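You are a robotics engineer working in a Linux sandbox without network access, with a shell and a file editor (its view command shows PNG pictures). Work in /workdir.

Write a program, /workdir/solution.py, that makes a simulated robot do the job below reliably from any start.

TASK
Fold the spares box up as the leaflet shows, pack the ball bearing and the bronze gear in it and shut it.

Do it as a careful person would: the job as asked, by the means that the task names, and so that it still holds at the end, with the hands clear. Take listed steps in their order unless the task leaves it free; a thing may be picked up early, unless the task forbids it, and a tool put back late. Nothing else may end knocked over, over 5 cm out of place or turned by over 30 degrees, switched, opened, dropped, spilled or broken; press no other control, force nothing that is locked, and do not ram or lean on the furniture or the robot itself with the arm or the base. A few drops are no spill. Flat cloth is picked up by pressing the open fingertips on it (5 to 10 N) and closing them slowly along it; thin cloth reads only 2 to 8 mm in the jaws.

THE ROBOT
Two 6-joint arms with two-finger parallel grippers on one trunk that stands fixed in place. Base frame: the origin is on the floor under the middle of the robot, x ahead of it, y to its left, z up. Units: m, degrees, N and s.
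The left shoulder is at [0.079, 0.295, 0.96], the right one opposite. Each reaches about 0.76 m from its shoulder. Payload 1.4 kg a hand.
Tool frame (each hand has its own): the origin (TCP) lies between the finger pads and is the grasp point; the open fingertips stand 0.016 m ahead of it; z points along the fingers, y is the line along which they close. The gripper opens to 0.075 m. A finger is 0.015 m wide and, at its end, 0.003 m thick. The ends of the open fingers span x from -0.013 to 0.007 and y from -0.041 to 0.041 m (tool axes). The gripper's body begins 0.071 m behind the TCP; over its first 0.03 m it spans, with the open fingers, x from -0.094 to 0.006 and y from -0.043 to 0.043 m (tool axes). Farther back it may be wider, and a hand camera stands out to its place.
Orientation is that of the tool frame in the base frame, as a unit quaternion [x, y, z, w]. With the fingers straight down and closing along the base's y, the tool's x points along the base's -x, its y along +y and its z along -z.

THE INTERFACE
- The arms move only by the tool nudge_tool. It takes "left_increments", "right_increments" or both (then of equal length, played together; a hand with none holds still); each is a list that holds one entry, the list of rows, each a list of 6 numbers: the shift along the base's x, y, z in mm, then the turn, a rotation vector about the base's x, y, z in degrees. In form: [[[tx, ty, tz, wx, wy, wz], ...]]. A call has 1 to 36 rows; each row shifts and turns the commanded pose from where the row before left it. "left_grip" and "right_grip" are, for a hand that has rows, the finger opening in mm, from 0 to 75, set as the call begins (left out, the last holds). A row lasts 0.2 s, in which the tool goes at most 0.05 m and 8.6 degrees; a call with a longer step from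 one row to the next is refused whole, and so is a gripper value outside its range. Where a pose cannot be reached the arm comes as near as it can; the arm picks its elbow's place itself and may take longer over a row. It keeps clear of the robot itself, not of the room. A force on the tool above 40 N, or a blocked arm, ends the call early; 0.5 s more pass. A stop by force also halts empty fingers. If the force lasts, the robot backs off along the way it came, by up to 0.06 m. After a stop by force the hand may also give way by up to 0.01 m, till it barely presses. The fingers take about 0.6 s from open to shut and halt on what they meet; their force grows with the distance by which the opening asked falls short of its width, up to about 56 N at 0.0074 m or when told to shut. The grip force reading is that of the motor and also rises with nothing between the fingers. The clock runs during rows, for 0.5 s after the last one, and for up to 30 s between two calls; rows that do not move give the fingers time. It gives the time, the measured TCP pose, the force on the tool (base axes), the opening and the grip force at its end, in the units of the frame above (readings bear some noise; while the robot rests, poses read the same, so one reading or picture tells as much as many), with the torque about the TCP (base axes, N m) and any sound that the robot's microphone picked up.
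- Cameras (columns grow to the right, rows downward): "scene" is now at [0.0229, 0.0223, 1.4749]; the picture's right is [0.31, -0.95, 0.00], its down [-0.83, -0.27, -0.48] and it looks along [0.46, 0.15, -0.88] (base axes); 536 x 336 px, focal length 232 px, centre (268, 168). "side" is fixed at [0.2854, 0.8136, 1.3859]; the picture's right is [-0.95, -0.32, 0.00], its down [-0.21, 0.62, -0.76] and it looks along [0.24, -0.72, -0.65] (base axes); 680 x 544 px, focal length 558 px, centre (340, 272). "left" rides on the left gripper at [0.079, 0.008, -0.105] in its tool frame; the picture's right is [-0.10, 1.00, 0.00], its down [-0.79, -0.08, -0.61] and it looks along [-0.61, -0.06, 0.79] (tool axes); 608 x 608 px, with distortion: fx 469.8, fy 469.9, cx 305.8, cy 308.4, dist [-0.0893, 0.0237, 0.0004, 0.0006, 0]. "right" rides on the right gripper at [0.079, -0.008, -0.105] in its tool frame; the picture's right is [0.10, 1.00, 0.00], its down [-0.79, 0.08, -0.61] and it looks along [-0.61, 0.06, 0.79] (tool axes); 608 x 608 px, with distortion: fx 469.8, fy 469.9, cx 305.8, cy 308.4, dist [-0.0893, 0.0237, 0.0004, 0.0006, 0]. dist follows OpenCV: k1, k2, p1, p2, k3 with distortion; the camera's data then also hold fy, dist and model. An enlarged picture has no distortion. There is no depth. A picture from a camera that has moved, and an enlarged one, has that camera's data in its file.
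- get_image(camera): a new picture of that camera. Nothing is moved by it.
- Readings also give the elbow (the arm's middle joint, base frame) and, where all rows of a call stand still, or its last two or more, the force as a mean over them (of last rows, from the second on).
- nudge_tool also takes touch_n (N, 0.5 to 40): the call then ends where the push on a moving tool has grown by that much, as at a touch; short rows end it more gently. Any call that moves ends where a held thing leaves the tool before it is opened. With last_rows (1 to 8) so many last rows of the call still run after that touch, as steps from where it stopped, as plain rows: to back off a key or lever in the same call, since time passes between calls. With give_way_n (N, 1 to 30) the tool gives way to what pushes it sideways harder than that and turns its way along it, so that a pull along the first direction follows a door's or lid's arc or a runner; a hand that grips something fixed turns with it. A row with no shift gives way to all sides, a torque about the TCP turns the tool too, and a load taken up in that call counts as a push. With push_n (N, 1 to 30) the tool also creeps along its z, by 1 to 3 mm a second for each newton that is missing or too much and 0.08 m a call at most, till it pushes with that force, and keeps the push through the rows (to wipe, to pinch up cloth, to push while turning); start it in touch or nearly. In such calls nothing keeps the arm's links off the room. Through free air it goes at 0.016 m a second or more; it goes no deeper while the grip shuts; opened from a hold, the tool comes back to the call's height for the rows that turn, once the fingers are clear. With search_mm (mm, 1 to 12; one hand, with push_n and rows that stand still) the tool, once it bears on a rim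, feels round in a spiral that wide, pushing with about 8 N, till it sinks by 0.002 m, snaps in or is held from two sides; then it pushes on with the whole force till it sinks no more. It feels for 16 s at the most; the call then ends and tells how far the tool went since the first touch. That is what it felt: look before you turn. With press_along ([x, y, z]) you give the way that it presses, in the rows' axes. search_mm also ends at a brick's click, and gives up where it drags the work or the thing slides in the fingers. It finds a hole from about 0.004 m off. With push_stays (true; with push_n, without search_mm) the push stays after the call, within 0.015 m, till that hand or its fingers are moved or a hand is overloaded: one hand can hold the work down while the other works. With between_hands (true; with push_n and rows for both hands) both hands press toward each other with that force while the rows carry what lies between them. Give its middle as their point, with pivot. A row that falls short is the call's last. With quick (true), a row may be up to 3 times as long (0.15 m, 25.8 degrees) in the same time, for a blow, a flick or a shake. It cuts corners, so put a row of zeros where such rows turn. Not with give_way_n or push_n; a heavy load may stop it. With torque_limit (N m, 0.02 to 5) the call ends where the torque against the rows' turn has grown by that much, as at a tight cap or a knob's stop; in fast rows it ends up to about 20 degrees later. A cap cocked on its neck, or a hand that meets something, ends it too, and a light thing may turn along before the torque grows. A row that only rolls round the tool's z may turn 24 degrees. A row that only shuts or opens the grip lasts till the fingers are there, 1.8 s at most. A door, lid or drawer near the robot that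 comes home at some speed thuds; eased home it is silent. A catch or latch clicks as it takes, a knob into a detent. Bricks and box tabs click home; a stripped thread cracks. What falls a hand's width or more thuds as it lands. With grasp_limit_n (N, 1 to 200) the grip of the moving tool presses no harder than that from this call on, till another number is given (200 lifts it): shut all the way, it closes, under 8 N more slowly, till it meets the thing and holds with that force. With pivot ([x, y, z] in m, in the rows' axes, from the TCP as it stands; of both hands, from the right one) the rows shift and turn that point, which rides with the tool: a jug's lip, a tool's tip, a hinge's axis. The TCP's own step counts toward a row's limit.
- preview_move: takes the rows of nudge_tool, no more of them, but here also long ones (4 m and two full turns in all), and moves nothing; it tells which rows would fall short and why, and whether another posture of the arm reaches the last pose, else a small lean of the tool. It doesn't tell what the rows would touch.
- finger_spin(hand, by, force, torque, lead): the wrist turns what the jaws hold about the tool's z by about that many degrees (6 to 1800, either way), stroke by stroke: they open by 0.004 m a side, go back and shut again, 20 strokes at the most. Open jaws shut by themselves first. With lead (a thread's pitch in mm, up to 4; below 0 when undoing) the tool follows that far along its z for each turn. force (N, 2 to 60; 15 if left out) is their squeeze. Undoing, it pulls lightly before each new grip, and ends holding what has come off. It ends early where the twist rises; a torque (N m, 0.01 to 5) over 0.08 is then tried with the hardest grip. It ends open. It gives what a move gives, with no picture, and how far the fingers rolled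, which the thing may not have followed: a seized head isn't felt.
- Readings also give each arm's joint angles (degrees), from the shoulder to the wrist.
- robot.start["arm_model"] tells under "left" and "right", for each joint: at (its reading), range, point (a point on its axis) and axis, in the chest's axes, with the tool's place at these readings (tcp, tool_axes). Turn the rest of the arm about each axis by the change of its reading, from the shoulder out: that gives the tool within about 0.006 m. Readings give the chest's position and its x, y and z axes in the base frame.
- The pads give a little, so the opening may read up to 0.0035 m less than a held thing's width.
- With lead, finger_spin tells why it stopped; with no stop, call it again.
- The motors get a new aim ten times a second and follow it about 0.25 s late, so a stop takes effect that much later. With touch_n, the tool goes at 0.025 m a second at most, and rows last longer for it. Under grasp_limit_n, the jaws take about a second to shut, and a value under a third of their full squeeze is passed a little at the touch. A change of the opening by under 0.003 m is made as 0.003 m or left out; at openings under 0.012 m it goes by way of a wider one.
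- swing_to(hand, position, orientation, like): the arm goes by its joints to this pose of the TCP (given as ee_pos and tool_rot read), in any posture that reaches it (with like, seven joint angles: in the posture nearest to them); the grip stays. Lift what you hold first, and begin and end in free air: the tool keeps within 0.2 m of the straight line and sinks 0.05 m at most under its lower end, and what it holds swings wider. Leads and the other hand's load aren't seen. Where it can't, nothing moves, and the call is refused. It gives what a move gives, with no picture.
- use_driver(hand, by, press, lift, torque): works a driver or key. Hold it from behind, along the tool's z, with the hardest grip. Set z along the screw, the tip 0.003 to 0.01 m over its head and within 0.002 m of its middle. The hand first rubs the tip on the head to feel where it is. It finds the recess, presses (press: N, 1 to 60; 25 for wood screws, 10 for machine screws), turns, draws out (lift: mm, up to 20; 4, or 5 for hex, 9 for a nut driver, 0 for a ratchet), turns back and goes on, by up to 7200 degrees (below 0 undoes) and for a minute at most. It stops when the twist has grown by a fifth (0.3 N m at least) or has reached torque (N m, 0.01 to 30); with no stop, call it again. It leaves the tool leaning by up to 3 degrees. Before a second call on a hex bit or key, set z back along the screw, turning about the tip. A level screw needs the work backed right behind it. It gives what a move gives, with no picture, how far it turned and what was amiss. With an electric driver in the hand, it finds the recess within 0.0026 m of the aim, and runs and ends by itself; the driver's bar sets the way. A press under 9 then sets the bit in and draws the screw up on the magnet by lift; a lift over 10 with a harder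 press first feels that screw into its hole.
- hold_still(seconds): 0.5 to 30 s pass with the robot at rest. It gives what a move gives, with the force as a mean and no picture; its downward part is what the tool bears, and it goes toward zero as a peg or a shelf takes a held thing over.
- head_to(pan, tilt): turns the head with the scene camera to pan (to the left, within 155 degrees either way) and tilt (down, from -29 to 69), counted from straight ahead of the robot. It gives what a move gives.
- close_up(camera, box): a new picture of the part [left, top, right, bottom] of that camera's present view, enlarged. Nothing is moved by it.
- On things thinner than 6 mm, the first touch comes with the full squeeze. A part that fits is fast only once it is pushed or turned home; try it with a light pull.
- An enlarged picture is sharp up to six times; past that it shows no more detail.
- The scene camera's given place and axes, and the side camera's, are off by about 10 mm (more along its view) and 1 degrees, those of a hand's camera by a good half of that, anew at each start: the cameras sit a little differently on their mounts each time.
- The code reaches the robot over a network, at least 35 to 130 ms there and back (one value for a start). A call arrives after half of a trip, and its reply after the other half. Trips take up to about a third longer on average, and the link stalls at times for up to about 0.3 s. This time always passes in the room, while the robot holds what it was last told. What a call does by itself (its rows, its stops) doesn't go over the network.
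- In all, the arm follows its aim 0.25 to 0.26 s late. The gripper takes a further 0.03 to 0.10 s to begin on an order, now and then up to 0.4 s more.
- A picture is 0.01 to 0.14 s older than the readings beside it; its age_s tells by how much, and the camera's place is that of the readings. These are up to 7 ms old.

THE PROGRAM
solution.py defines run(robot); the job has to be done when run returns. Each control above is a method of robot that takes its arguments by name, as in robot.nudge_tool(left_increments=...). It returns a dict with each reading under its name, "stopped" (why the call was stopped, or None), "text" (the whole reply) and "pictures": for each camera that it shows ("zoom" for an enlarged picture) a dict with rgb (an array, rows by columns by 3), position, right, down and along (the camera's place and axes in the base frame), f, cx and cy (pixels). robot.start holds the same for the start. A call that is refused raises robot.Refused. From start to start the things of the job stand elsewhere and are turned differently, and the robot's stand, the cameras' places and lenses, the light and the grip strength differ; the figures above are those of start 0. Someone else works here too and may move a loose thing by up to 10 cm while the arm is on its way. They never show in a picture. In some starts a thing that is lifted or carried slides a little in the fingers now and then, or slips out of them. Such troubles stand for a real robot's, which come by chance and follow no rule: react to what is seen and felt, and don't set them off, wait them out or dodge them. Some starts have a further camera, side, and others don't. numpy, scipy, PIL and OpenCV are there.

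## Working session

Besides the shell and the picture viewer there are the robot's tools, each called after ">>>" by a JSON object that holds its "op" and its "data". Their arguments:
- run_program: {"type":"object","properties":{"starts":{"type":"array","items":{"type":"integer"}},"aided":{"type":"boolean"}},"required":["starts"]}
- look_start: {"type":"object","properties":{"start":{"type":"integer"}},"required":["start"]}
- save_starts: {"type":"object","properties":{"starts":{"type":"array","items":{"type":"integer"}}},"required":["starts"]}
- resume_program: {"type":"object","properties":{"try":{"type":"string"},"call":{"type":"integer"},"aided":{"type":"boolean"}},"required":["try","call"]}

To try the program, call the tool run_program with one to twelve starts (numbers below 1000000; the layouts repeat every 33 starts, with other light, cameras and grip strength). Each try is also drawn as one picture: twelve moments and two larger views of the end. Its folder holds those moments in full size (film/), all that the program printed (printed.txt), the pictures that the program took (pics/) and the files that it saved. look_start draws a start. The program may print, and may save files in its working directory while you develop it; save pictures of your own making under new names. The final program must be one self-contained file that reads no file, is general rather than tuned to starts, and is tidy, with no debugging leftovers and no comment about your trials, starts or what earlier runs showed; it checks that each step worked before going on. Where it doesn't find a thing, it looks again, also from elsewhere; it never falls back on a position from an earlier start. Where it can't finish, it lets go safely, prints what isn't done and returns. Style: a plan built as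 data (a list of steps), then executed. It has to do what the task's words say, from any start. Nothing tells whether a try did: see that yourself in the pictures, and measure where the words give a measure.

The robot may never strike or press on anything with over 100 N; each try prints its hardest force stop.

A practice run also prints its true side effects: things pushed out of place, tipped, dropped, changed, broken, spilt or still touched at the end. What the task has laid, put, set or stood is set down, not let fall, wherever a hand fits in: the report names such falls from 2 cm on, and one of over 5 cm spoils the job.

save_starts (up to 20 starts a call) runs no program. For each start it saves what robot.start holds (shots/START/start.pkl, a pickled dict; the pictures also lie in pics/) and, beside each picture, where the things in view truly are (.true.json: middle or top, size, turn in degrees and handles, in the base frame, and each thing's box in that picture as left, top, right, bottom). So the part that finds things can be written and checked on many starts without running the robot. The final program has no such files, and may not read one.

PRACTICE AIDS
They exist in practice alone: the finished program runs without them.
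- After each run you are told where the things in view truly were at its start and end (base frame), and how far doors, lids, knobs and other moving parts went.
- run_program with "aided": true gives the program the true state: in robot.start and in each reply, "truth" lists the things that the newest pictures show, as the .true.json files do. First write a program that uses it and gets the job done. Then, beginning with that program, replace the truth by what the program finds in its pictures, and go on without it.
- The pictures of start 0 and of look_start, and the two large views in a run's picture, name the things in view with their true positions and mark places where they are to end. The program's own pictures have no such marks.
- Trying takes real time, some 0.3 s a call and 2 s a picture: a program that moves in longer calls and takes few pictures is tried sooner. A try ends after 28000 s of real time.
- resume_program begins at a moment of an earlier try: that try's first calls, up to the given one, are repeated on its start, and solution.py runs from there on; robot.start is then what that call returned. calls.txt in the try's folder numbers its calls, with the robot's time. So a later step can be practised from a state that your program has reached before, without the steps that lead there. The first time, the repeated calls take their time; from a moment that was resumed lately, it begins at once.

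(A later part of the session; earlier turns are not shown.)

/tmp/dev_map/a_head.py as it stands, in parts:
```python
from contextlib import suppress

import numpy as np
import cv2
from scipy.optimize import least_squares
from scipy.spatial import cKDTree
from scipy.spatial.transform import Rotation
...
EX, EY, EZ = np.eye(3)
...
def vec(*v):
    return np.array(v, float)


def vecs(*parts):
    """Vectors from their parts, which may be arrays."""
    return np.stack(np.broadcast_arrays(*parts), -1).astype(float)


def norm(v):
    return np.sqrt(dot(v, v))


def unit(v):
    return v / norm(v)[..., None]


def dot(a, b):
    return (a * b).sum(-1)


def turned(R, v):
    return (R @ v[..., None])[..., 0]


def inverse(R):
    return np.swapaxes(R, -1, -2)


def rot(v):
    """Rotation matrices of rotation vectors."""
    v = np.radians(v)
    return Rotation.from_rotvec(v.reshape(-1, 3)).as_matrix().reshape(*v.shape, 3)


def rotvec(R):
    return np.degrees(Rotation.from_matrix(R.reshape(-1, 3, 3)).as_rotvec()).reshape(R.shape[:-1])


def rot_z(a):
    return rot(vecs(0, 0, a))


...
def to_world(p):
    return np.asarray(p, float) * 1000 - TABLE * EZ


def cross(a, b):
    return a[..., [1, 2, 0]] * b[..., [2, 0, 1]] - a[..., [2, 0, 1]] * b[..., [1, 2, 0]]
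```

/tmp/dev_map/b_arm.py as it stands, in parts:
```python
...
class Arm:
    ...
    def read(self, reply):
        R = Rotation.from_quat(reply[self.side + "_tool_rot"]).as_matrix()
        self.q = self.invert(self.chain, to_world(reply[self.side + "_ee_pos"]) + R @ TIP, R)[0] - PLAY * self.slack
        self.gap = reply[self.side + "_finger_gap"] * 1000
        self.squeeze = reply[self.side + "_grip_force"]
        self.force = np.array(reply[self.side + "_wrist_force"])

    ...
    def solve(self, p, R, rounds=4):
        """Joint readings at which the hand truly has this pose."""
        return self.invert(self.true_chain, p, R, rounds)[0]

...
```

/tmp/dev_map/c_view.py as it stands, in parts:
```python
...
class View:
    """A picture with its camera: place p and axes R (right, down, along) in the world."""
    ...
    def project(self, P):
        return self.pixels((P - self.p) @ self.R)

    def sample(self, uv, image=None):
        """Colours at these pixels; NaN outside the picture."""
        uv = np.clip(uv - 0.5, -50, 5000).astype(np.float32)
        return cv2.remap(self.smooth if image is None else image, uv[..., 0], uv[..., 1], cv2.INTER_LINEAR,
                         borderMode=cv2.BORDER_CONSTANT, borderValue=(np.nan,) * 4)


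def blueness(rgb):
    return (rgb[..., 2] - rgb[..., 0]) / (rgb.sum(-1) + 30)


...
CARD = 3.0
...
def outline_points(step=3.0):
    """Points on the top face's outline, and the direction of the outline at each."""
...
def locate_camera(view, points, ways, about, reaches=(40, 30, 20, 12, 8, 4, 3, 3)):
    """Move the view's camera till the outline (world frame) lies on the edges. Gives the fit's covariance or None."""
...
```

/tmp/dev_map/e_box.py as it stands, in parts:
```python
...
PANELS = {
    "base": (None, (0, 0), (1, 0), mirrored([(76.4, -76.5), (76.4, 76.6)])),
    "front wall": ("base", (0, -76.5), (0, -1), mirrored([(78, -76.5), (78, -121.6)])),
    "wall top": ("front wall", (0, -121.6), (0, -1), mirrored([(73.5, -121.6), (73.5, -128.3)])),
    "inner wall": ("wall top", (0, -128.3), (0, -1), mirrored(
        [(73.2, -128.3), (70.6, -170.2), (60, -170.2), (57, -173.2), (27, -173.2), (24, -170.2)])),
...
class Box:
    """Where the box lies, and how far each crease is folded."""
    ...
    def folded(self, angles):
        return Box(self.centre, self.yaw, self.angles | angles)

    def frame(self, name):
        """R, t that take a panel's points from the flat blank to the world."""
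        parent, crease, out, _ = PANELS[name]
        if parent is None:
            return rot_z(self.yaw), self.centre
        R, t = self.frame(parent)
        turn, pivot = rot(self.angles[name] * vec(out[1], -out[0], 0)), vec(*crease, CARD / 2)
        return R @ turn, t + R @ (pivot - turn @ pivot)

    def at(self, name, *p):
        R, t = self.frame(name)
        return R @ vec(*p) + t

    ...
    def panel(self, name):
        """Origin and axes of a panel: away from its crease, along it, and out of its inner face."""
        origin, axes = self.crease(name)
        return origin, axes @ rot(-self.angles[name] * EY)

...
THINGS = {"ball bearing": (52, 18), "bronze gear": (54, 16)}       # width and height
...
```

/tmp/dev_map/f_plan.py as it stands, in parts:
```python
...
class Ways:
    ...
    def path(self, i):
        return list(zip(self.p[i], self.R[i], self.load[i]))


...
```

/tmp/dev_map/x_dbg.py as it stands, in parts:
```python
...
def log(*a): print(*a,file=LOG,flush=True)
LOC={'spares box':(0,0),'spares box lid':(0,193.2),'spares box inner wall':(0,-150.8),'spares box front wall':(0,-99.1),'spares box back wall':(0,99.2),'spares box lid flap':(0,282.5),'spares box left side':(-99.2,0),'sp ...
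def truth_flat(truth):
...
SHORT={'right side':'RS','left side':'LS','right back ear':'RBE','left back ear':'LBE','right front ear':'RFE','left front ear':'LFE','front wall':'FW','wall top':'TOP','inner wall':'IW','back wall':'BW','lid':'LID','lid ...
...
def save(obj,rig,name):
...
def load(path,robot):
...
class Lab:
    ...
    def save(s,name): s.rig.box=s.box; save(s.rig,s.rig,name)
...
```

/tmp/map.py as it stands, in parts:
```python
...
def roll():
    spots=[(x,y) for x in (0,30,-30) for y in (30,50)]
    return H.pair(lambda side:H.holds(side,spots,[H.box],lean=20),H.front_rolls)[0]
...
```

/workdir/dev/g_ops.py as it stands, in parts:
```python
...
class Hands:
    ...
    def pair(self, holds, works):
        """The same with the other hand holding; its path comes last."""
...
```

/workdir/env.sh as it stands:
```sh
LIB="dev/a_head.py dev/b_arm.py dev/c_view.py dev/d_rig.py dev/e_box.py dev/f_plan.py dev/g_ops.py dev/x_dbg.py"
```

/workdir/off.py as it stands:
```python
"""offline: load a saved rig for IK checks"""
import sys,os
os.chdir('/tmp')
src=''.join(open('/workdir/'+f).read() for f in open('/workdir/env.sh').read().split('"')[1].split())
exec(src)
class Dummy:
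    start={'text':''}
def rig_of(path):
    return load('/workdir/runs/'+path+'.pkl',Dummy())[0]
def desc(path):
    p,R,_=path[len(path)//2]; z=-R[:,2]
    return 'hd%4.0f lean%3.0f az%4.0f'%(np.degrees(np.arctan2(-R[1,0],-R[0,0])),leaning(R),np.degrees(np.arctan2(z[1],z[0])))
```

View /tmp/m.png

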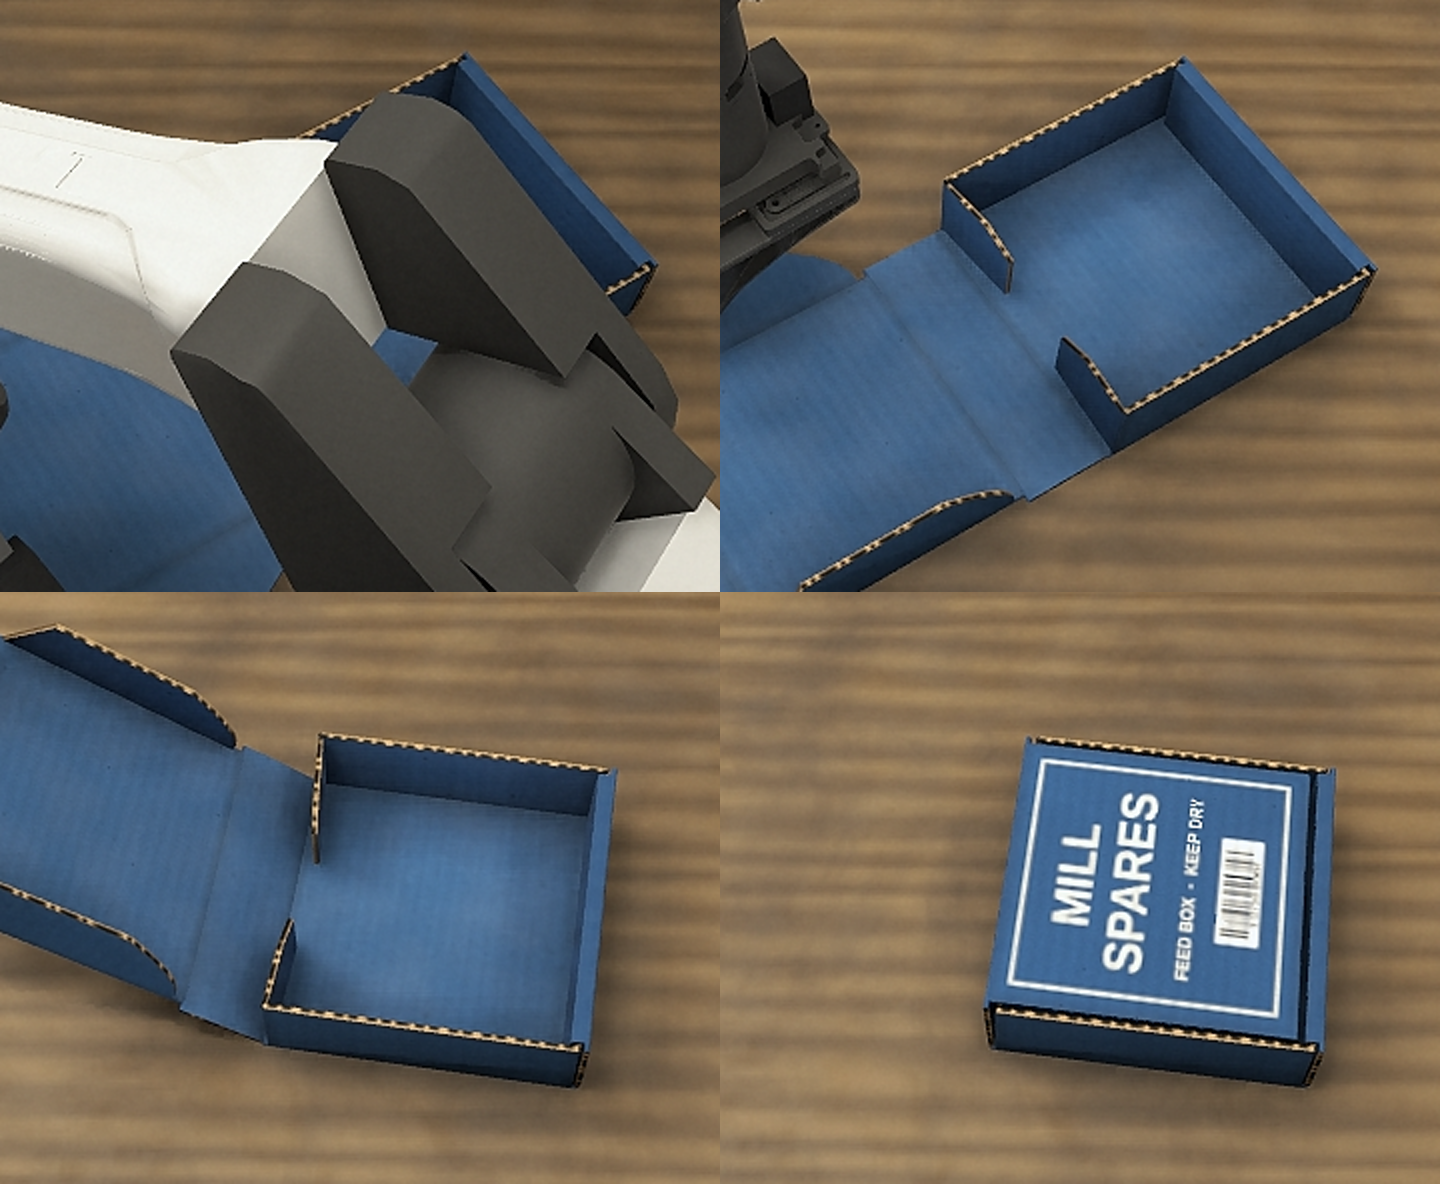

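```bash
cd /workdir/runs; cat > /tmp/v2.py <<'E'
import pickle,cv2,numpy as np
def bl(rgb): return (rgb[...,2]-rgb[...,0])/(rgb.sum(-1)+30)
ims=[]
for s in (0,2,3,5,8,9,13,19):
    d=pickle.load(open(f'/workdir/runs/082_start{s}/data.pkl','rb'))
    rgb=np.asarray(d['blank']['rgb']).astype(np.float32); b=bl(cv2.GaussianBlur(rgb,(0,0),0.7))
    print(s,'card %.2f'%np.median(b[b>0.08]),np.median(rgb[b>0.08],0),'wood %.2f'%np.median(b[b<-0.08]),np.median(rgb[b<-0.08],0))
    if s in(5,9): ims.append(b[20:316,100:460])
for f in ['079_start6/s1036','079_start6/s1379']:
    rgb=cv2.imread(f+'.png')[:,:,::-1].astype(np.float32); b=bl(cv2.GaussianBlur(rgb,(0,0),0.7)); ims.append(b[20:316,100:460])
    print('card %.2f'%np.median(b[b>0.08]),'wood %.2f'%np.median(b[b<-0.08]))
ims=[cv2.resize(np.clip(128+400*i,0,255).astype(np.uint8),None,fx=2,fy=2,interpolation=cv2.INTER_NEAREST) for i in ims]
cv2.imwrite('/tmp/m.png',np.vstack([np.hstack(ims[:2]),np.hstack(ims[2:])]))
E
python3 /tmp/v2.py
```

```text
0 card 0.18 [ 81. 111. 150.] wood -0.16 [138. 108.  81.]
2 card 0.21 [ 85. 127. 170.] wood -0.13 [149. 128.  95.]
3 card 0.19 [ 68.  97. 131.] wood -0.15 [107.  87.  64.]
5 card 0.11 [109. 132. 159.] wood -0.13 [133. 105.  80.]
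8 card 0.19 [ 96. 134. 179.] wood -0.15 [165. 133. 101.]
9 card 0.22 [ 70. 106. 149.] wood -0.13 [126. 105.  81.]
13 card 0.23 [ 70. 106. 151.] wood -0.12 [124. 105.  83.]
19 card 0.22 [ 78. 117. 166.] wood -0.12 [136. 115.  93.]
card 0.20 wood -0.16
card 0.23 wood -0.15
```

View /tmp/m.png

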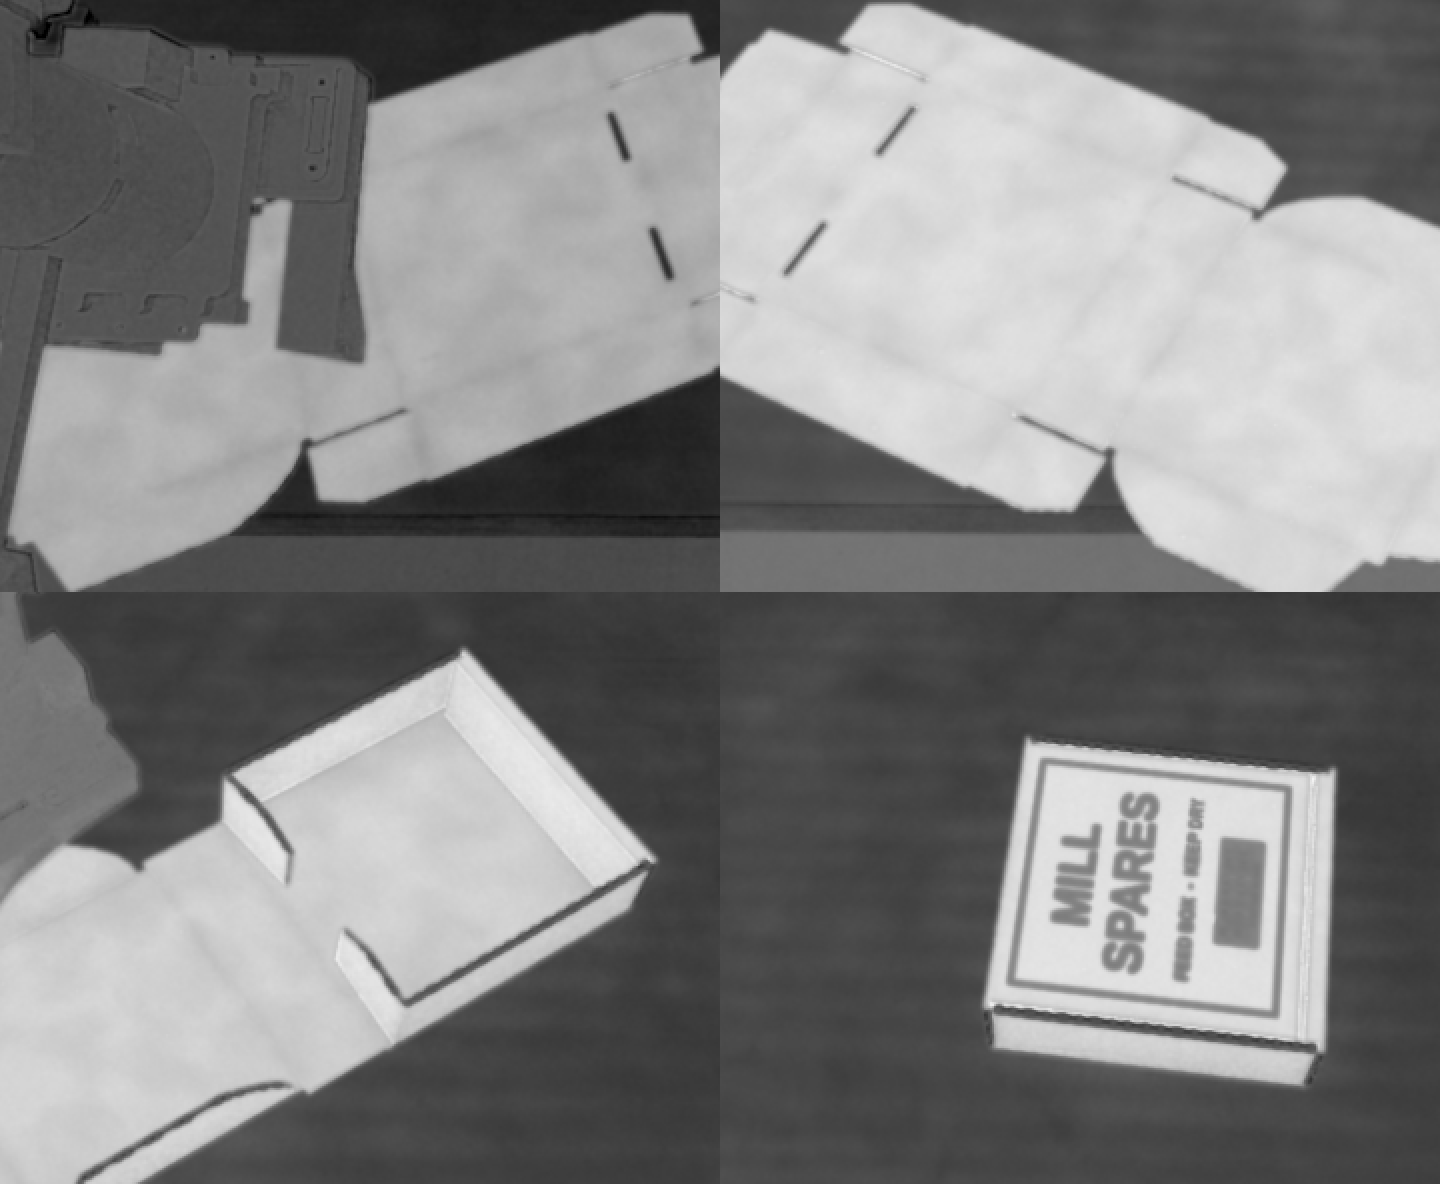

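```bash
cd /workdir/runs; cat > /tmp/v3.py <<'E'
import pickle,cv2,numpy as np
rows=[[],[],[],[]]
for s in (0,2,3,5,8,9,13,19):
    d=pickle.load(open(f'/workdir/runs/082_start{s}/data.pkl','rb'))
    for k,n in enumerate(('ball bearing','bronze gear')):
        rows[k].append(cv2.resize(np.asarray(d[n]['rgb'])[68:268,168:368,::-1],(170,170),interpolation=cv2.INTER_AREA))
        rows[k+2].append(cv2.resize(np.asarray(d['hand '+n]['rgb'])[:,:,::-1],(170,170),interpolation=cv2.INTER_AREA))
cv2.imwrite('/tmp/m.png',np.vstack([np.hstack(r) for r in rows]))
print([k for k in d['truth'][2] if not k.startswith('spares box ')])
E
python3 /tmp/v3.py
```

```text
['spares box', 'ball bearing', 'bronze gear']
```

View /tmp/m.png

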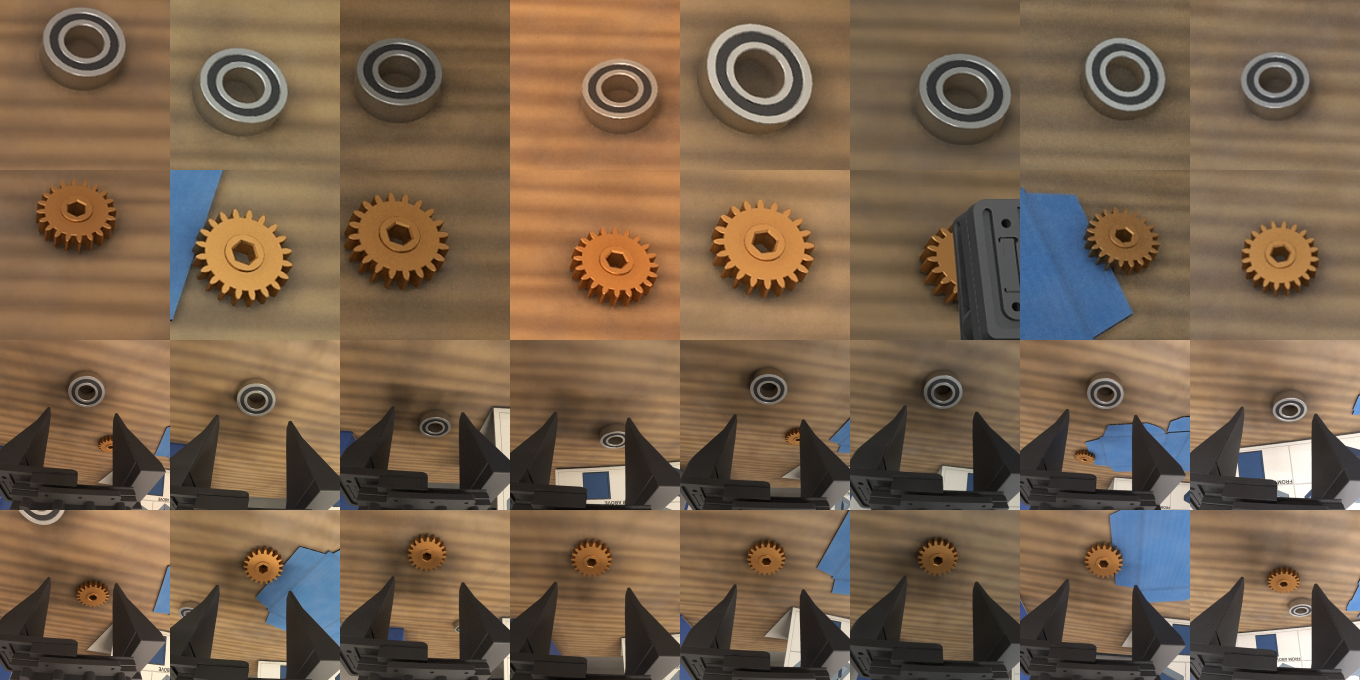

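```bash
cd /workdir; cp -r dev dev_old3; python3 - <<'E'
import re
s=open('dev/a_head.py').read()
s=s.replace("from contextlib import suppress\n","from collections import namedtuple\nfrom contextlib import suppress\nfrom functools import cached_property, partial\n")
s=s.replace("from scipy.optimize","from scipy import ndimage\nfrom scipy.optimize")
open('dev/a_head.py','w').write(s)
s=open('dev/e_box.py').read()
old=s[s.index("    def frame(self, name):"):s.index("    def at(self, name")]
new='''    @cached_property
    def frames(self):
        """For each panel, R and t that take its points from the flat blank to the world."""
        turns = rot(np.array([self.angles[name] * vec(out[1], -out[0], 0) for name, (_, _, out, _) in PANELS.items()]))
        frames = {"base": (rot_z(self.yaw), self.centre)}
        for (name, (parent, crease, _, _)), turn in zip(PANELS.items(), turns):
            if parent:
                (R, t), pivot = frames[parent], vec(*crease, CARD / 2)
                frames[name] = R @ turn, t + R @ (pivot - turn @ pivot)
        return frames

'''
s=s.replace(old,new).replace("self.frame(name)","self.frames[name]").replace("self.frame(parent)","self.frames[parent]")
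open('dev/e_box.py','w').write(s)
E
grep -n "\.frame(" dev/[a-g]_*.py dev/x_dbg.py
cat > dev/e_see.py <<'E'
# ---------------------------------------------------------------- finding things in pictures

class Overhead:
    """Part of a picture, laid on a level plane at the height z. Columns run along x and rows along y."""

    def __init__(self, view, low, high, step=1.0, z=0.0):
        self.eye, self.low, self.step, self.z = view.p, vec(*low[:2]), step, z
        self.places = vecs(*np.meshgrid(*(np.arange(a, b, step) for a, b in zip(self.low, high))), z)
        self.rgb = view.sample(view.project(self.places))
        self.tint = blueness(self.rgb)

    def pixels(self, P):
        sight = P - self.eye
        return (self.eye[:2] + sight[..., :2] * (self.z - self.eye[2]) / sight[..., 2:] - self.low) / self.step

    def cardness(self, tints):
        """1 on the card's blue faces, -1 on its cut edges and on the table, about 0 on what is grey."""
        wood, card = tints
        return np.nan_to_num(np.clip(2.2 * (self.tint - wood) / (card - wood) - 1.1, -1, 1)).astype(np.float32)


def cut_edges():
    """Short pieces of the card's cut edges: their panels' numbers, their corners and the ways they face."""
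    pieces = []
    for number, (name, (_, _, _, outline)) in enumerate(PANELS.items()):
        creases = [(vec(*crease), vec(*out)) for other, (parent, crease, out, _) in PANELS.items() if parent and name in (other, parent)]
        corners = np.array(outline, float)
        sense = np.sign(cv2.contourArea(corners.astype(np.float32), True))
        for a, b in zip(corners, np.roll(corners, -1, 0)):
            if all(abs((a - crease) @ out) + abs((b - crease) @ out) > 1 for crease, out in creases):
                ends = np.linspace(a, b, 2 + int(norm(b - a) / 8))
                pieces += [(number, [(*p, 0), (*q, 0), (*q, CARD), (*p, CARD)], sense * cross(unit(vec(*b - a, 0)), EZ))
                           for p, q in zip(ends, ends[1:])]
    return [np.array(part) for part in zip(*pieces)]


def bounds(outline):
    """Eight lines (a, b, c) round an outline: inside it, a x + b y + c is below 0 for all of them."""
    return np.resize(ConvexHull(outline).equations, (8, 3))


CUT_EDGES = cut_edges()
BOUNDS = np.array([bounds(panel[3]) for panel in PANELS.values()])
FACES = [np.array([[(x, y, z) for x, y in panel[3]] for z in (0, CARD)]) for panel in PANELS.values()]


def corners_of(box):
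    return np.concatenate([faces.reshape(-1, 3) @ R.T + t for faces, (R, t) in zip(FACES, box.frames.values())])


def sketch(box, top, fine=2):
    """How much of each pixel of an overhead picture the box's faces would cover."""
    R, t = [np.array(part) for part in zip(*box.frames.values())]
    numbers, quads, facing = CUT_EDGES
    quads = quads @ inverse(R[numbers]) + t[numbers, None]
    quads = quads[dot(turned(R[numbers], facing), top.eye - quads[:, 0]) > 0]
    points, eye = (quads.mean(1) - t[:, None]) @ R - CARD / 2 * EZ, (top.eye - t[:, None]) @ R - CARD / 2 * EZ
    share = points[..., 2:] / (points[..., 2:] - eye[..., 2:] + 1e-9)
    crossing = points + share * (eye - points) + EZ
    hidden = ((crossing @ inverse(BOUNDS)).max(-1) < 0) & (share[..., 0] > 0.002) & (share[..., 0] < 1)

    def dots(P):
        return np.round(((top.pixels(P) + 0.5) * fine - 0.5) * 16).astype(np.int32)

    height, width = top.tint.shape
    picture = np.zeros((height * fine, width * fine), np.uint8)
    ends = np.cumsum([len(face) for faces in FACES for face in faces])
    for face in np.split(dots(corners_of(box)), ends[:-1]):
        cv2.fillPoly(picture, [face], 255, shift=4)
    for quad in dots(quads[~hidden.any(0)]):
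        cv2.fillConvexPoly(picture, quad, 0, shift=4)
    return cv2.resize(picture, (width, height), interpolation=cv2.INTER_AREA).astype(np.float32) / 255


def least_angle(box, name):
    """A panel cannot be bent back into the table."""
    parent = PANELS[name][0]
    return 0 if parent == "base" else max(least_angle(box, parent) - box.angles[parent], -60 if "ear" in name else -25)


class Likeness:
    """Fits a box to an overhead picture."""

    def __init__(self, top, tints, things):
        self.top, self.seen = top, top.cardness(tints)
        for place in things:
            cv2.circle(self.seen, top.pixels(place + 9 * EZ).astype(int).tolist(), int(33 / top.step), 0, -1)

    def score(self, box):
        return np.vdot(sketch(box, self.top), self.seen) * self.top.step ** 2

    def placed(self, box, yaws):
        """The box at the place and turn at which it matches best."""
        middle, best = self.top.places.mean((0, 1)), (-np.inf, box)
        for yaw in yaws:
            trial = Box(middle - rot_z(yaw) @ vec(0, 60, 0), yaw, box.angles)
            cover = sketch(trial, self.top)
            match = cv2.filter2D(self.seen, -1, cover, borderType=cv2.BORDER_CONSTANT)
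            _, score, _, spot = cv2.minMaxLoc(match)
            shift = (vec(*spot) - np.array(cover.shape[::-1]) // 2) * self.top.step
            best = max(best, (score, Box(trial.centre[:2] + shift, yaw, box.angles)), key=lambda pair: pair[0])
        return best[1]

    def scanned(self, box, name):
        """The box with one crease at the angle that matches best."""
        now = box.angles[name]
        trials = [box] + [box.folded({name: angle}) for angle in np.arange(least_angle(box, name), 172, 4)]
        return max(trials, key=lambda trial: self.score(trial) - 0.3 * abs(trial.angles[name] - now) - 40 * (trial is not box))

    def refined(self, box, free, blurs=(4, 2, 1, 1)):
        """The box with its place and the free creases' angles adjusted together."""
        def made(x):
            return Box(x[:2], x[2], box.angles | dict(zip(free, x[3:])))

        x = start = np.r_[box.centre[:2], box.yaw, [box.angles[name] for name in free]]
        steps = np.r_[1, 1, 0.4, [0.8 if name in ("back wall", "lid") else 2 for name in free]]
        firmness = 1 / np.r_[30, 30, 10, [8] * len(free)] ** 2
        for blur in blurs:
            seen, *covers = [cv2.GaussianBlur(picture, (0, 0), blur / self.top.step).ravel() for picture in
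                             [self.seen] + [2 * sketch(made(x + step), self.top, 3) - 1 for step in [0, *np.diag(steps)]]]
            slopes = np.array(covers[1:]) - covers[0]
            edge = np.abs(slopes).max(0) > 0.01
            slopes, miss = slopes[:, edge] / steps[:, None], (seen - covers[0])[edge]
            weighted = slopes * 0.12 * blur / (1 + miss ** 2)
            x = x + np.linalg.solve(weighted @ slopes.T + np.diag(firmness), weighted @ miss + firmness * (start - x))
            for k, name in enumerate(free, 3):
                x[k] = max(x[k], least_angle(made(x), name))
        return made(x)

    def agreement(self, box):
        """The share of the box's outline that the picture bears out."""
        cover = sketch(box, self.top)
        rim = np.abs(cover - cv2.GaussianBlur(cover, (0, 0), 3 / self.top.step))
        return np.vdot(rim * (2 * cover - 1), self.seen) / rim.sum()


def find_thing(view, name, tints, low, high):
    """The foot of a thing within a rectangle of the table, or None."""
    top = Overhead(view, low[:2] - 36, high[:2] + 36, z=THINGS[name][1] - 1)
    radius = np.hypot(*np.mgrid[-36:37, -36:37])

    def mean(picture, inner, outer):
        ring = ((radius >= inner) & (radius < outer)).astype(np.float32)
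        return cv2.filter2D(np.nan_to_num(picture).astype(np.float32), -1, ring / ring.sum())

    if name == "ball bearing":
        light = np.log(top.rgb.sum(-1) + 20)
        match = np.minimum(mean(light, 12.5, 15.5), mean(light, 22, 25)) - mean(light, 17, 20.5)
    else:
        orange = np.clip((tints[0] - top.tint) / 0.12, 0, 1)
        match = mean(orange, 9, 24) - mean(orange, 29, 35)
    _, score, _, (column, row) = cv2.minMaxLoc(match[36:-36, 36:-36])
    return score, top.places[row + 36, column + 36] * [1, 1, 0]
E
sed -i 's/from scipy.spatial import cKDTree/from scipy.spatial import ConvexHull, cKDTree/' dev/a_head.py
sed -i 's#dev/e_box.py#dev/e_box.py dev/e_see.py#' env.sh
cat > /tmp/v4.py <<'E'
import os; os.environ['OMP_NUM_THREADS']='1'; os.environ['OPENBLAS_NUM_THREADS']='1'
exec(open('/workdir/off.py').read())
cv2.setNumThreads(1)
P0,W0=outline_points(); ims=[]
for s in (0,2,3,5,8,9,13,19):
    d=pickle.load(open(f'/workdir/runs/082_start{s}/data.pkl','rb')); c,yaw,T=d['truth']
    v=View(d['scene']); t=time.time()
    tints=np.nanpercentile(Overhead(v,(330,-350),(600,400),4).tint,(25,94))
    top=Overhead(v,(130,-450),(850,650),4); lk=Likeness(top,tints,[])
    b=lk.placed(Box((0,0),0),range(0,360,6)); t1=time.time()-t
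    z=View(d['blank']); cs=corners_of(b); lk=Likeness(Overhead(z,cs.min(0)-30,cs.max(0)+30),tints,[])
    b2=lk.refined(b,[],(8,8,4,2,1)); t2=time.time()-t
    print(s,tints*100,'true',c[:2],'%.1f'%yaw,'|',b.centre[:2],b.yaw,'|',b2.centre[:2],'%.1f'%b2.yaw,'agree %.2f'%lk.agreement(b2),'%.1f %.1f s'%(t1,t2))
    Rb=rot_z(b2.yaw); p0,R0=z.p.copy(),z.R.copy()
    cov=locate_camera(z,b2.centre+P0@Rb.T,W0@Rb.T,(b2.centre-z.p)@z.R,(12,8,4,3,3,3))
    print('    cam',z.p-p0,rotvec(z.R@R0.T)*10,None if cov is None else np.sqrt(np.diag(cov))*10)
    for n in THINGS:
        u=View(d[n]); u.p,u.R=z.p,z.R; tr=to_world(T[n]['centre'])*[1,1,0]; tr=b2.centre+rot_z(b2.yaw-yaw)@(tr-c)
        sc,p=find_thing(u,n,tints,tr-15,tr+15)
        w=View(d['scene']); w.p,w.R=z.p,z.R; sc2,p2=find_thing(w,n,tints,vec(200,-520),vec(750,250))
        w=View(d['right']); w.p,w.R=z.p,z.R; sc3,p3=find_thing(w,n,tints,vec(200,-520),vec(750,250))
        print('    ',n,'%.2f'%sc,(p-tr)[:2],'%.2f'%sc2,(p2-tr)[:2],'%.2f'%sc3,(p3-tr)[:2])
E
python3 /tmp/v4.py
```

```text
0 [-17.5  19.4] true [494.  294.8] -161.0 | [525.5 303.1] 198 | [524.4 302.6] 199.9 agree 0.11 0.3 0.4 s
    cam [ 28.3 -12.6 -26.8] [7.8 3.3 5.1] [0.8 0.6 2.9 0.4 0.6 0.2]
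     ball bearing 0.86 [0. 3.] 0.11 [-0.2  2.3] 0.77 [-0.2  2.3]
     bronze gear 0.92 [-6.  3.] 0.77 [-7.1  2.5] 0.90 [-6.1  2.5]
2 [-14.1  21.7] true [451.3 112.9] 157.4 | [448.4 116.8] 156 | [446.5 116.4] 157.7 agree 0.35 0.3 0.4 s
    cam [-16.8  -1.4   9. ] [-0.1 -7.3  1.7] [0.7 0.6 2.8 0.7 0.6 0.2]
     ball bearing 0.85 [1. 2.] 0.15 [1.6 2.5] 0.74 [0.6 2.5]
     bronze gear 0.97 [-2.  3.] 0.79 [-1.7  1.2] 0.93 [-0.7  3.2]
3 [-16.4  20.5] true [451.3 109.1] -7.6 | [453.7 118.3] 354 | [456.  120.1] 353.5 agree 0.54 0.3 0.4 s
    cam [-2.3  6.7 11.8] [-5.2  2.3 -1.7] [0.7 0.4 3.2 0.5 0.6 0.2]
     ball bearing 0.76 [ 2. -1.] 0.13 [ 2.3 -0.8] 0.66 [ 1.3 -0.8]
     bronze gear 0.94 [-3.  3.] 0.81 [-2.9  3.2] 0.90 [-2.9  2.2]
5 [-23.9  12. ] true [457.7 323.2] 24.4 | [452.4 299.2] 24 | [454.5 300.1] 25.0 agree 0.17 0.3 0.4 s
    cam [-26.5 -11.7   5.8] [  0.5 -14.7   5.7] [1.2 0.5 3.2 0.4 0.7 0.3]
     ball bearing 0.76 [ 1. -1.] 0.12 [ 102.5 -422.8] 0.69 [ 1.5 -0.8]
     bronze gear 0.87 [-6.  3.] 0.67 [-7.1  2.4] 0.82 [-6.1  2.4]
8 [-16.3  20. ] true [381.9 182.4] 175.4 | [394.3 189.7] 174 | [393.5 188.4] 174.8 agree 0.29 0.3 0.4 s
    cam [  1.6  18.  -11.4] [-10.2  -2.9  -3.4] [0.6 0.4 2.2 0.6 0.6 0.2]
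     ball bearing 0.90 [0. 3.] 0.40 [-0.3  3. ] 0.85 [-0.3  3. ]
     bronze gear 0.92 [-3.  5.] 0.75 [-3.   4.2] 0.88 [-3.   4.2]
9 [-12.6  23.1] true [548.7 196.8] 154.7 | [540.4 184.8] 156 | [544.3 184.2] 154.2 agree 0.43 0.3 0.4 s
    cam [ -1.4   1.2 -12.7] [-0.3 -5.4  1. ] [0.7 0.5 3.2 0.6 0.5 0.2]
     ball bearing 0.85 [1. 2.] 0.17 [1.7 1.5] 0.71 [1.7 2.5]
     bronze gear 0.35 [-3. 12.] 0.32 [ 1.5 34.3] 0.33 [-2.5 12.3]
13 [-11.3  23.8] true [456.2  53.6] -164.6 | [465.5  47.1] 198 | [469.8  48. ] 195.8 agree 0.10 0.3 0.4 s
    cam [ 24.8 -14.1 -17.2] [6.2 8.2 8.5] [0.6 0.4 2.5 0.5 0.6 0.2]
     ball bearing 0.86 [0. 1.] 0.09 [ 107.3 -195.5] 0.78 [0.3 1.5]
     bronze gear 0.87 [-4.  3.] 0.68 [-2.9 -1. ] 0.86 [-3.9  2. ]
19 [-13.2  22.9] true [454.1 297.5] 12.3 | [452.5 299.3] 12 | [455.1 298.9] 12.8 agree 0.22 0.3 0.4 s
    cam [  1.3   6.3 -19.3] [-6.7 -9.1  6.7] [1.4 0.5 3.4 0.5 1.  0.2]
     ball bearing 0.77 [0. 2.] 0.07 [-278.5 -290.2] 0.61 [-0.5  1.8]
     bronze gear 0.97 [-3.  2.] 0.71 [-4.1  2. ] 0.95 [-3.1  2. ]
```

```bash
cd /workdir; ls shots/6 | head; cat > /tmp/v5.py <<'E'
import os; os.environ['OMP_NUM_THREADS']='1'; os.environ['OPENBLAS_NUM_THREADS']='1'
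exec(open('/workdir/off.py').read())
import glob
cv2.setNumThreads(1)
P0,W0=outline_points()
st=pickle.load(open('/workdir/shots/6/start.pkl','rb')); v=View(st['pictures']['scene'])
tints=np.nanpercentile(Overhead(v,(330,-350),(600,400),4).tint,(25,94)); print(tints*100)
def pic(f):
    cam,c,yaw,ang,T=pickle.load(open('/workdir/runs/'+f+'.pkl','rb')); cam['rgb']=cv2.imread('/workdir/runs/'+f+'.png')[:,:,::-1]
    return View(cam),Box(c,yaw,ang),T
def like(z,b,step=1):
    cs=corners_of(b); return Likeness(Overhead(z,cs.min(0)-40,cs.max(0)+60,step),tints,[])
# camera from truth
from scipy.optimize import minimize
data=[pic(f) for f in('079_start6/s1036','079_start6/s1283','077_start6/s1148')]
p0,R0=data[0][0].p.copy(),data[0][0].R.copy(); piv=vec(450,-50,20)
def place(z,x): z.R=rot(x[3:]/5)@R0; z.p=piv+rot(x[3:]/5)@(p0-piv)+x[:3]*[1,1,3]
def cost(x):
    s=0
    for z,b,T in data: place(z,x); s-=like(z,b,1.5).score(b)
    return s
if not os.path.exists('/tmp/cam6.npy'):
    x=minimize(cost,np.zeros(6),method='Powell',options=dict(xtol=0.05,ftol=1e-4,direc=np.eye(6)*3)).x; np.save('/tmp/cam6.npy',x)
x=np.load('/tmp/cam6.npy'); print(x)
fs=sorted(glob.glob('/workdir/runs/*/s[0-9]*.pkl')); rng=np.random.default_rng(0); ims=[]
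for f in fs[::2]:
    f=f[14:-4]; z,b,T=pic(f); place(z,x); lk=like(z,b)
    if lk.agreement(b)<0.4: print(f,'hidden %.2f'%lk.agreement(b)); continue
    t=time.time(); free=[n for n in PANELS if abs(b.angles[n])>1]
    g=Box(b.centre+rng.normal(0,4,3),b.yaw+rng.normal(0,1.5),{n:b.angles[n]+rng.normal(0,5) for n in free})
    g=lk.refined(g,free,(6,4,2)); t1=time.time()-t
    l2=like(z,b,1.5)
    for n in list(PANELS)[1:]: g=l2.scanned(g,n)
    t2=time.time()-t
    g=lk.refined(g,[n for n in PANELS if g.angles[n]],(2,1,1))
    print(f,'%.2f %.2f'%(lk.agreement(b),lk.agreement(g)),(g.centre-b.centre)[:2],'%.1f'%(g.yaw-b.yaw),' '.join('%s %d%+d'%(SHORT[n],b.angles[n],g.angles[n]-b.angles[n]) for n in SHORT if abs(g.angles[n]-b.angles[n])>2),'| %.1f %.1f %.1f'%(t1,t2,time.time()-t))
E
python3 /tmp/v5.py
```

```text
pics
start.pkl
[-13.6  19.9]
[ 0.2 -6.8  2.2  6.  -5.4  3.6]
075_start6/s0905 hidden 0.31
075_start6/s0934 hidden 0.09
075_start6/s0996 hidden 0.39
075_start6/s1035 0.41 0.56 [1.9 1.9] 0.5 LS 89-4 RBE 96+5 LBE 93+2 RFE 89-9 LFE 89-8 FW 89-3 TOP 93-39 IW 86+11 RW 0+15 LW 10-10 | 0.2 0.8 0.9
077_start6/s1002 hidden 0.39
077_start6/s1035 hidden 0.26
077_start6/s1084 0.41 0.58 [1.8 1.5] 0.5 LS 89-4 RBE 96+5 LBE 93+2 LFE 89-13 FW 89-2 TOP 92-3 IW 86-2 RW 0+14 LW 91-3 | 0.1 0.8 0.9
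077_start6/s1132 0.44 0.59 [1.9 1.5] 0.6 LS 89-4 RBE 96+4 RFE 89+4 LFE 89+4 FW 89-2 TOP 92-41 IW 86-2 RW 90-3 LW 91-2 | 0.2 0.8 0.9
077_start6/s1164 0.43 0.54 [1.4 3.8] 1.5 LS 89-2 RBE 96+5 LBE 93+5 RFE 89+4 LFE 89-10 FW 89-6 TOP 92-46 IW 86+2 BW 8+10 LID -1-8 FLAP 101+2 | 0.1 0.8 0.9
077_start6/s1203 hidden 0.39
077_start6/s1251 hidden 0.40
078_start6/s1253 0.40 0.59 [0.7 0.9] 0.7 RS 89-2 LFE 89+11 FW 89-2 TOP 92-58 IW 86+3 BW 10+3 LID 21-2 FLAP 97-23 RW 90-4 | 0.1 0.8 0.9
078_start6/s1320 0.43 0.59 [0.6 0.6] 0.1 RBE 88+5 TOP 92-29 IW 86+43 LID 56+2 FLAP 98+7 RW 88+5 | 0.1 0.6 0.7
079_start6/s0922 hidden 0.29
079_start6/s0956 hidden 0.20
079_start6/s1015 hidden 0.33
079_start6/s1061 hidden 0.36
079_start6/s1098 hidden 0.12
079_start6/s1133 hidden 0.13
079_start6/s1168 hidden 0.11
079_start6/s1205 hidden 0.13
079_start6/s1259 hidden 0.34
079_start6/s1301 0.46 0.56 [ 0.5 -1.3] 0.3 LS 89-2 RBE 95-2 LBE 92-2 RFE 89+9 LFE 89+11 FW 89+4 TOP 92-27 IW 86-3 FLAP 62-5 RW 97-4 | 0.1 0.8 0.9
079_start6/s1375 0.55 0.66 [ 0.4 -1.6] 0.1 LS 89-2 RBE 93-5 LBE 92+6 LFE 89+6 TOP 92-14 IW 86-4 FLAP 87-5 RW 97-5 | 0.1 0.6 0.7
080_start6/s1322 0.46 0.61 [1.3 1.6] 0.4 LS 89-3 LBE 92+3 RFE 89+4 LFE 89+23 FW 89-3 TOP 92-71 FLAP 62-2 RW 97-4 | 0.2 0.8 0.9
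080_start6/s1388 hidden 0.36
080_start6/s1435 hidden 0.38
081_start6/s1337 0.46 0.60 [ 0.4 -1.4] -0.0 LS 89-2 RBE 95-3 LFE 89+9 FW 89+2 TOP 92-37 IW 86-2 FLAP 62-3 RW 97-4 | 0.1 0.7 0.9
081_start6/s1404 0.55 0.65 [ 0.7 -1.1] 0.2 LS 89-2 RBE 89-2 LBE 89+21 RFE 89+19 LFE 89+19 TOP 92-56 IW 86-3 LID 94-2 FLAP 84-5 RW 97+3 LW 93-2 | 0.1 0.6 0.6
```

```bash
cd /workdir; python3 - <<'E'
s=open('/tmp/v5.py').read(); s=s[:s.index("fs=sorted")]
open('/tmp/v5h.py','w').write(s)
E
cat > /tmp/v6.py <<'E'
exec(open('/tmp/v5h.py').read())
ims=[]
for f in('079_start6/s1283','079_start6/s1379'):
    z,b,T=pic(f); place(z,x); lk=like(z,b); g=lk.refined(b,[n for n in PANELS if b.angles[n]>1])
    c=lk.top.pixels(b.centre).astype(int)
    for bb in (b,g):
        m=sketch(bb,lk.top,3); im=np.dstack([m*255,m*255,(lk.seen+1)*127.5]).astype(np.uint8)
        ims.append(cv2.resize(im[c[1]-105:c[1]+125,c[0]-105:c[0]+125],None,fx=3,fy=3,interpolation=cv2.INTER_NEAREST))
cv2.imwrite('/tmp/m.png',np.vstack([np.hstack(ims[:2]),np.hstack(ims[2:])]))
E
python3 /tmp/v6.py
```

```text
[-13.6  19.9]
[ 0.2 -6.8  2.2  6.  -5.4  3.6]
```

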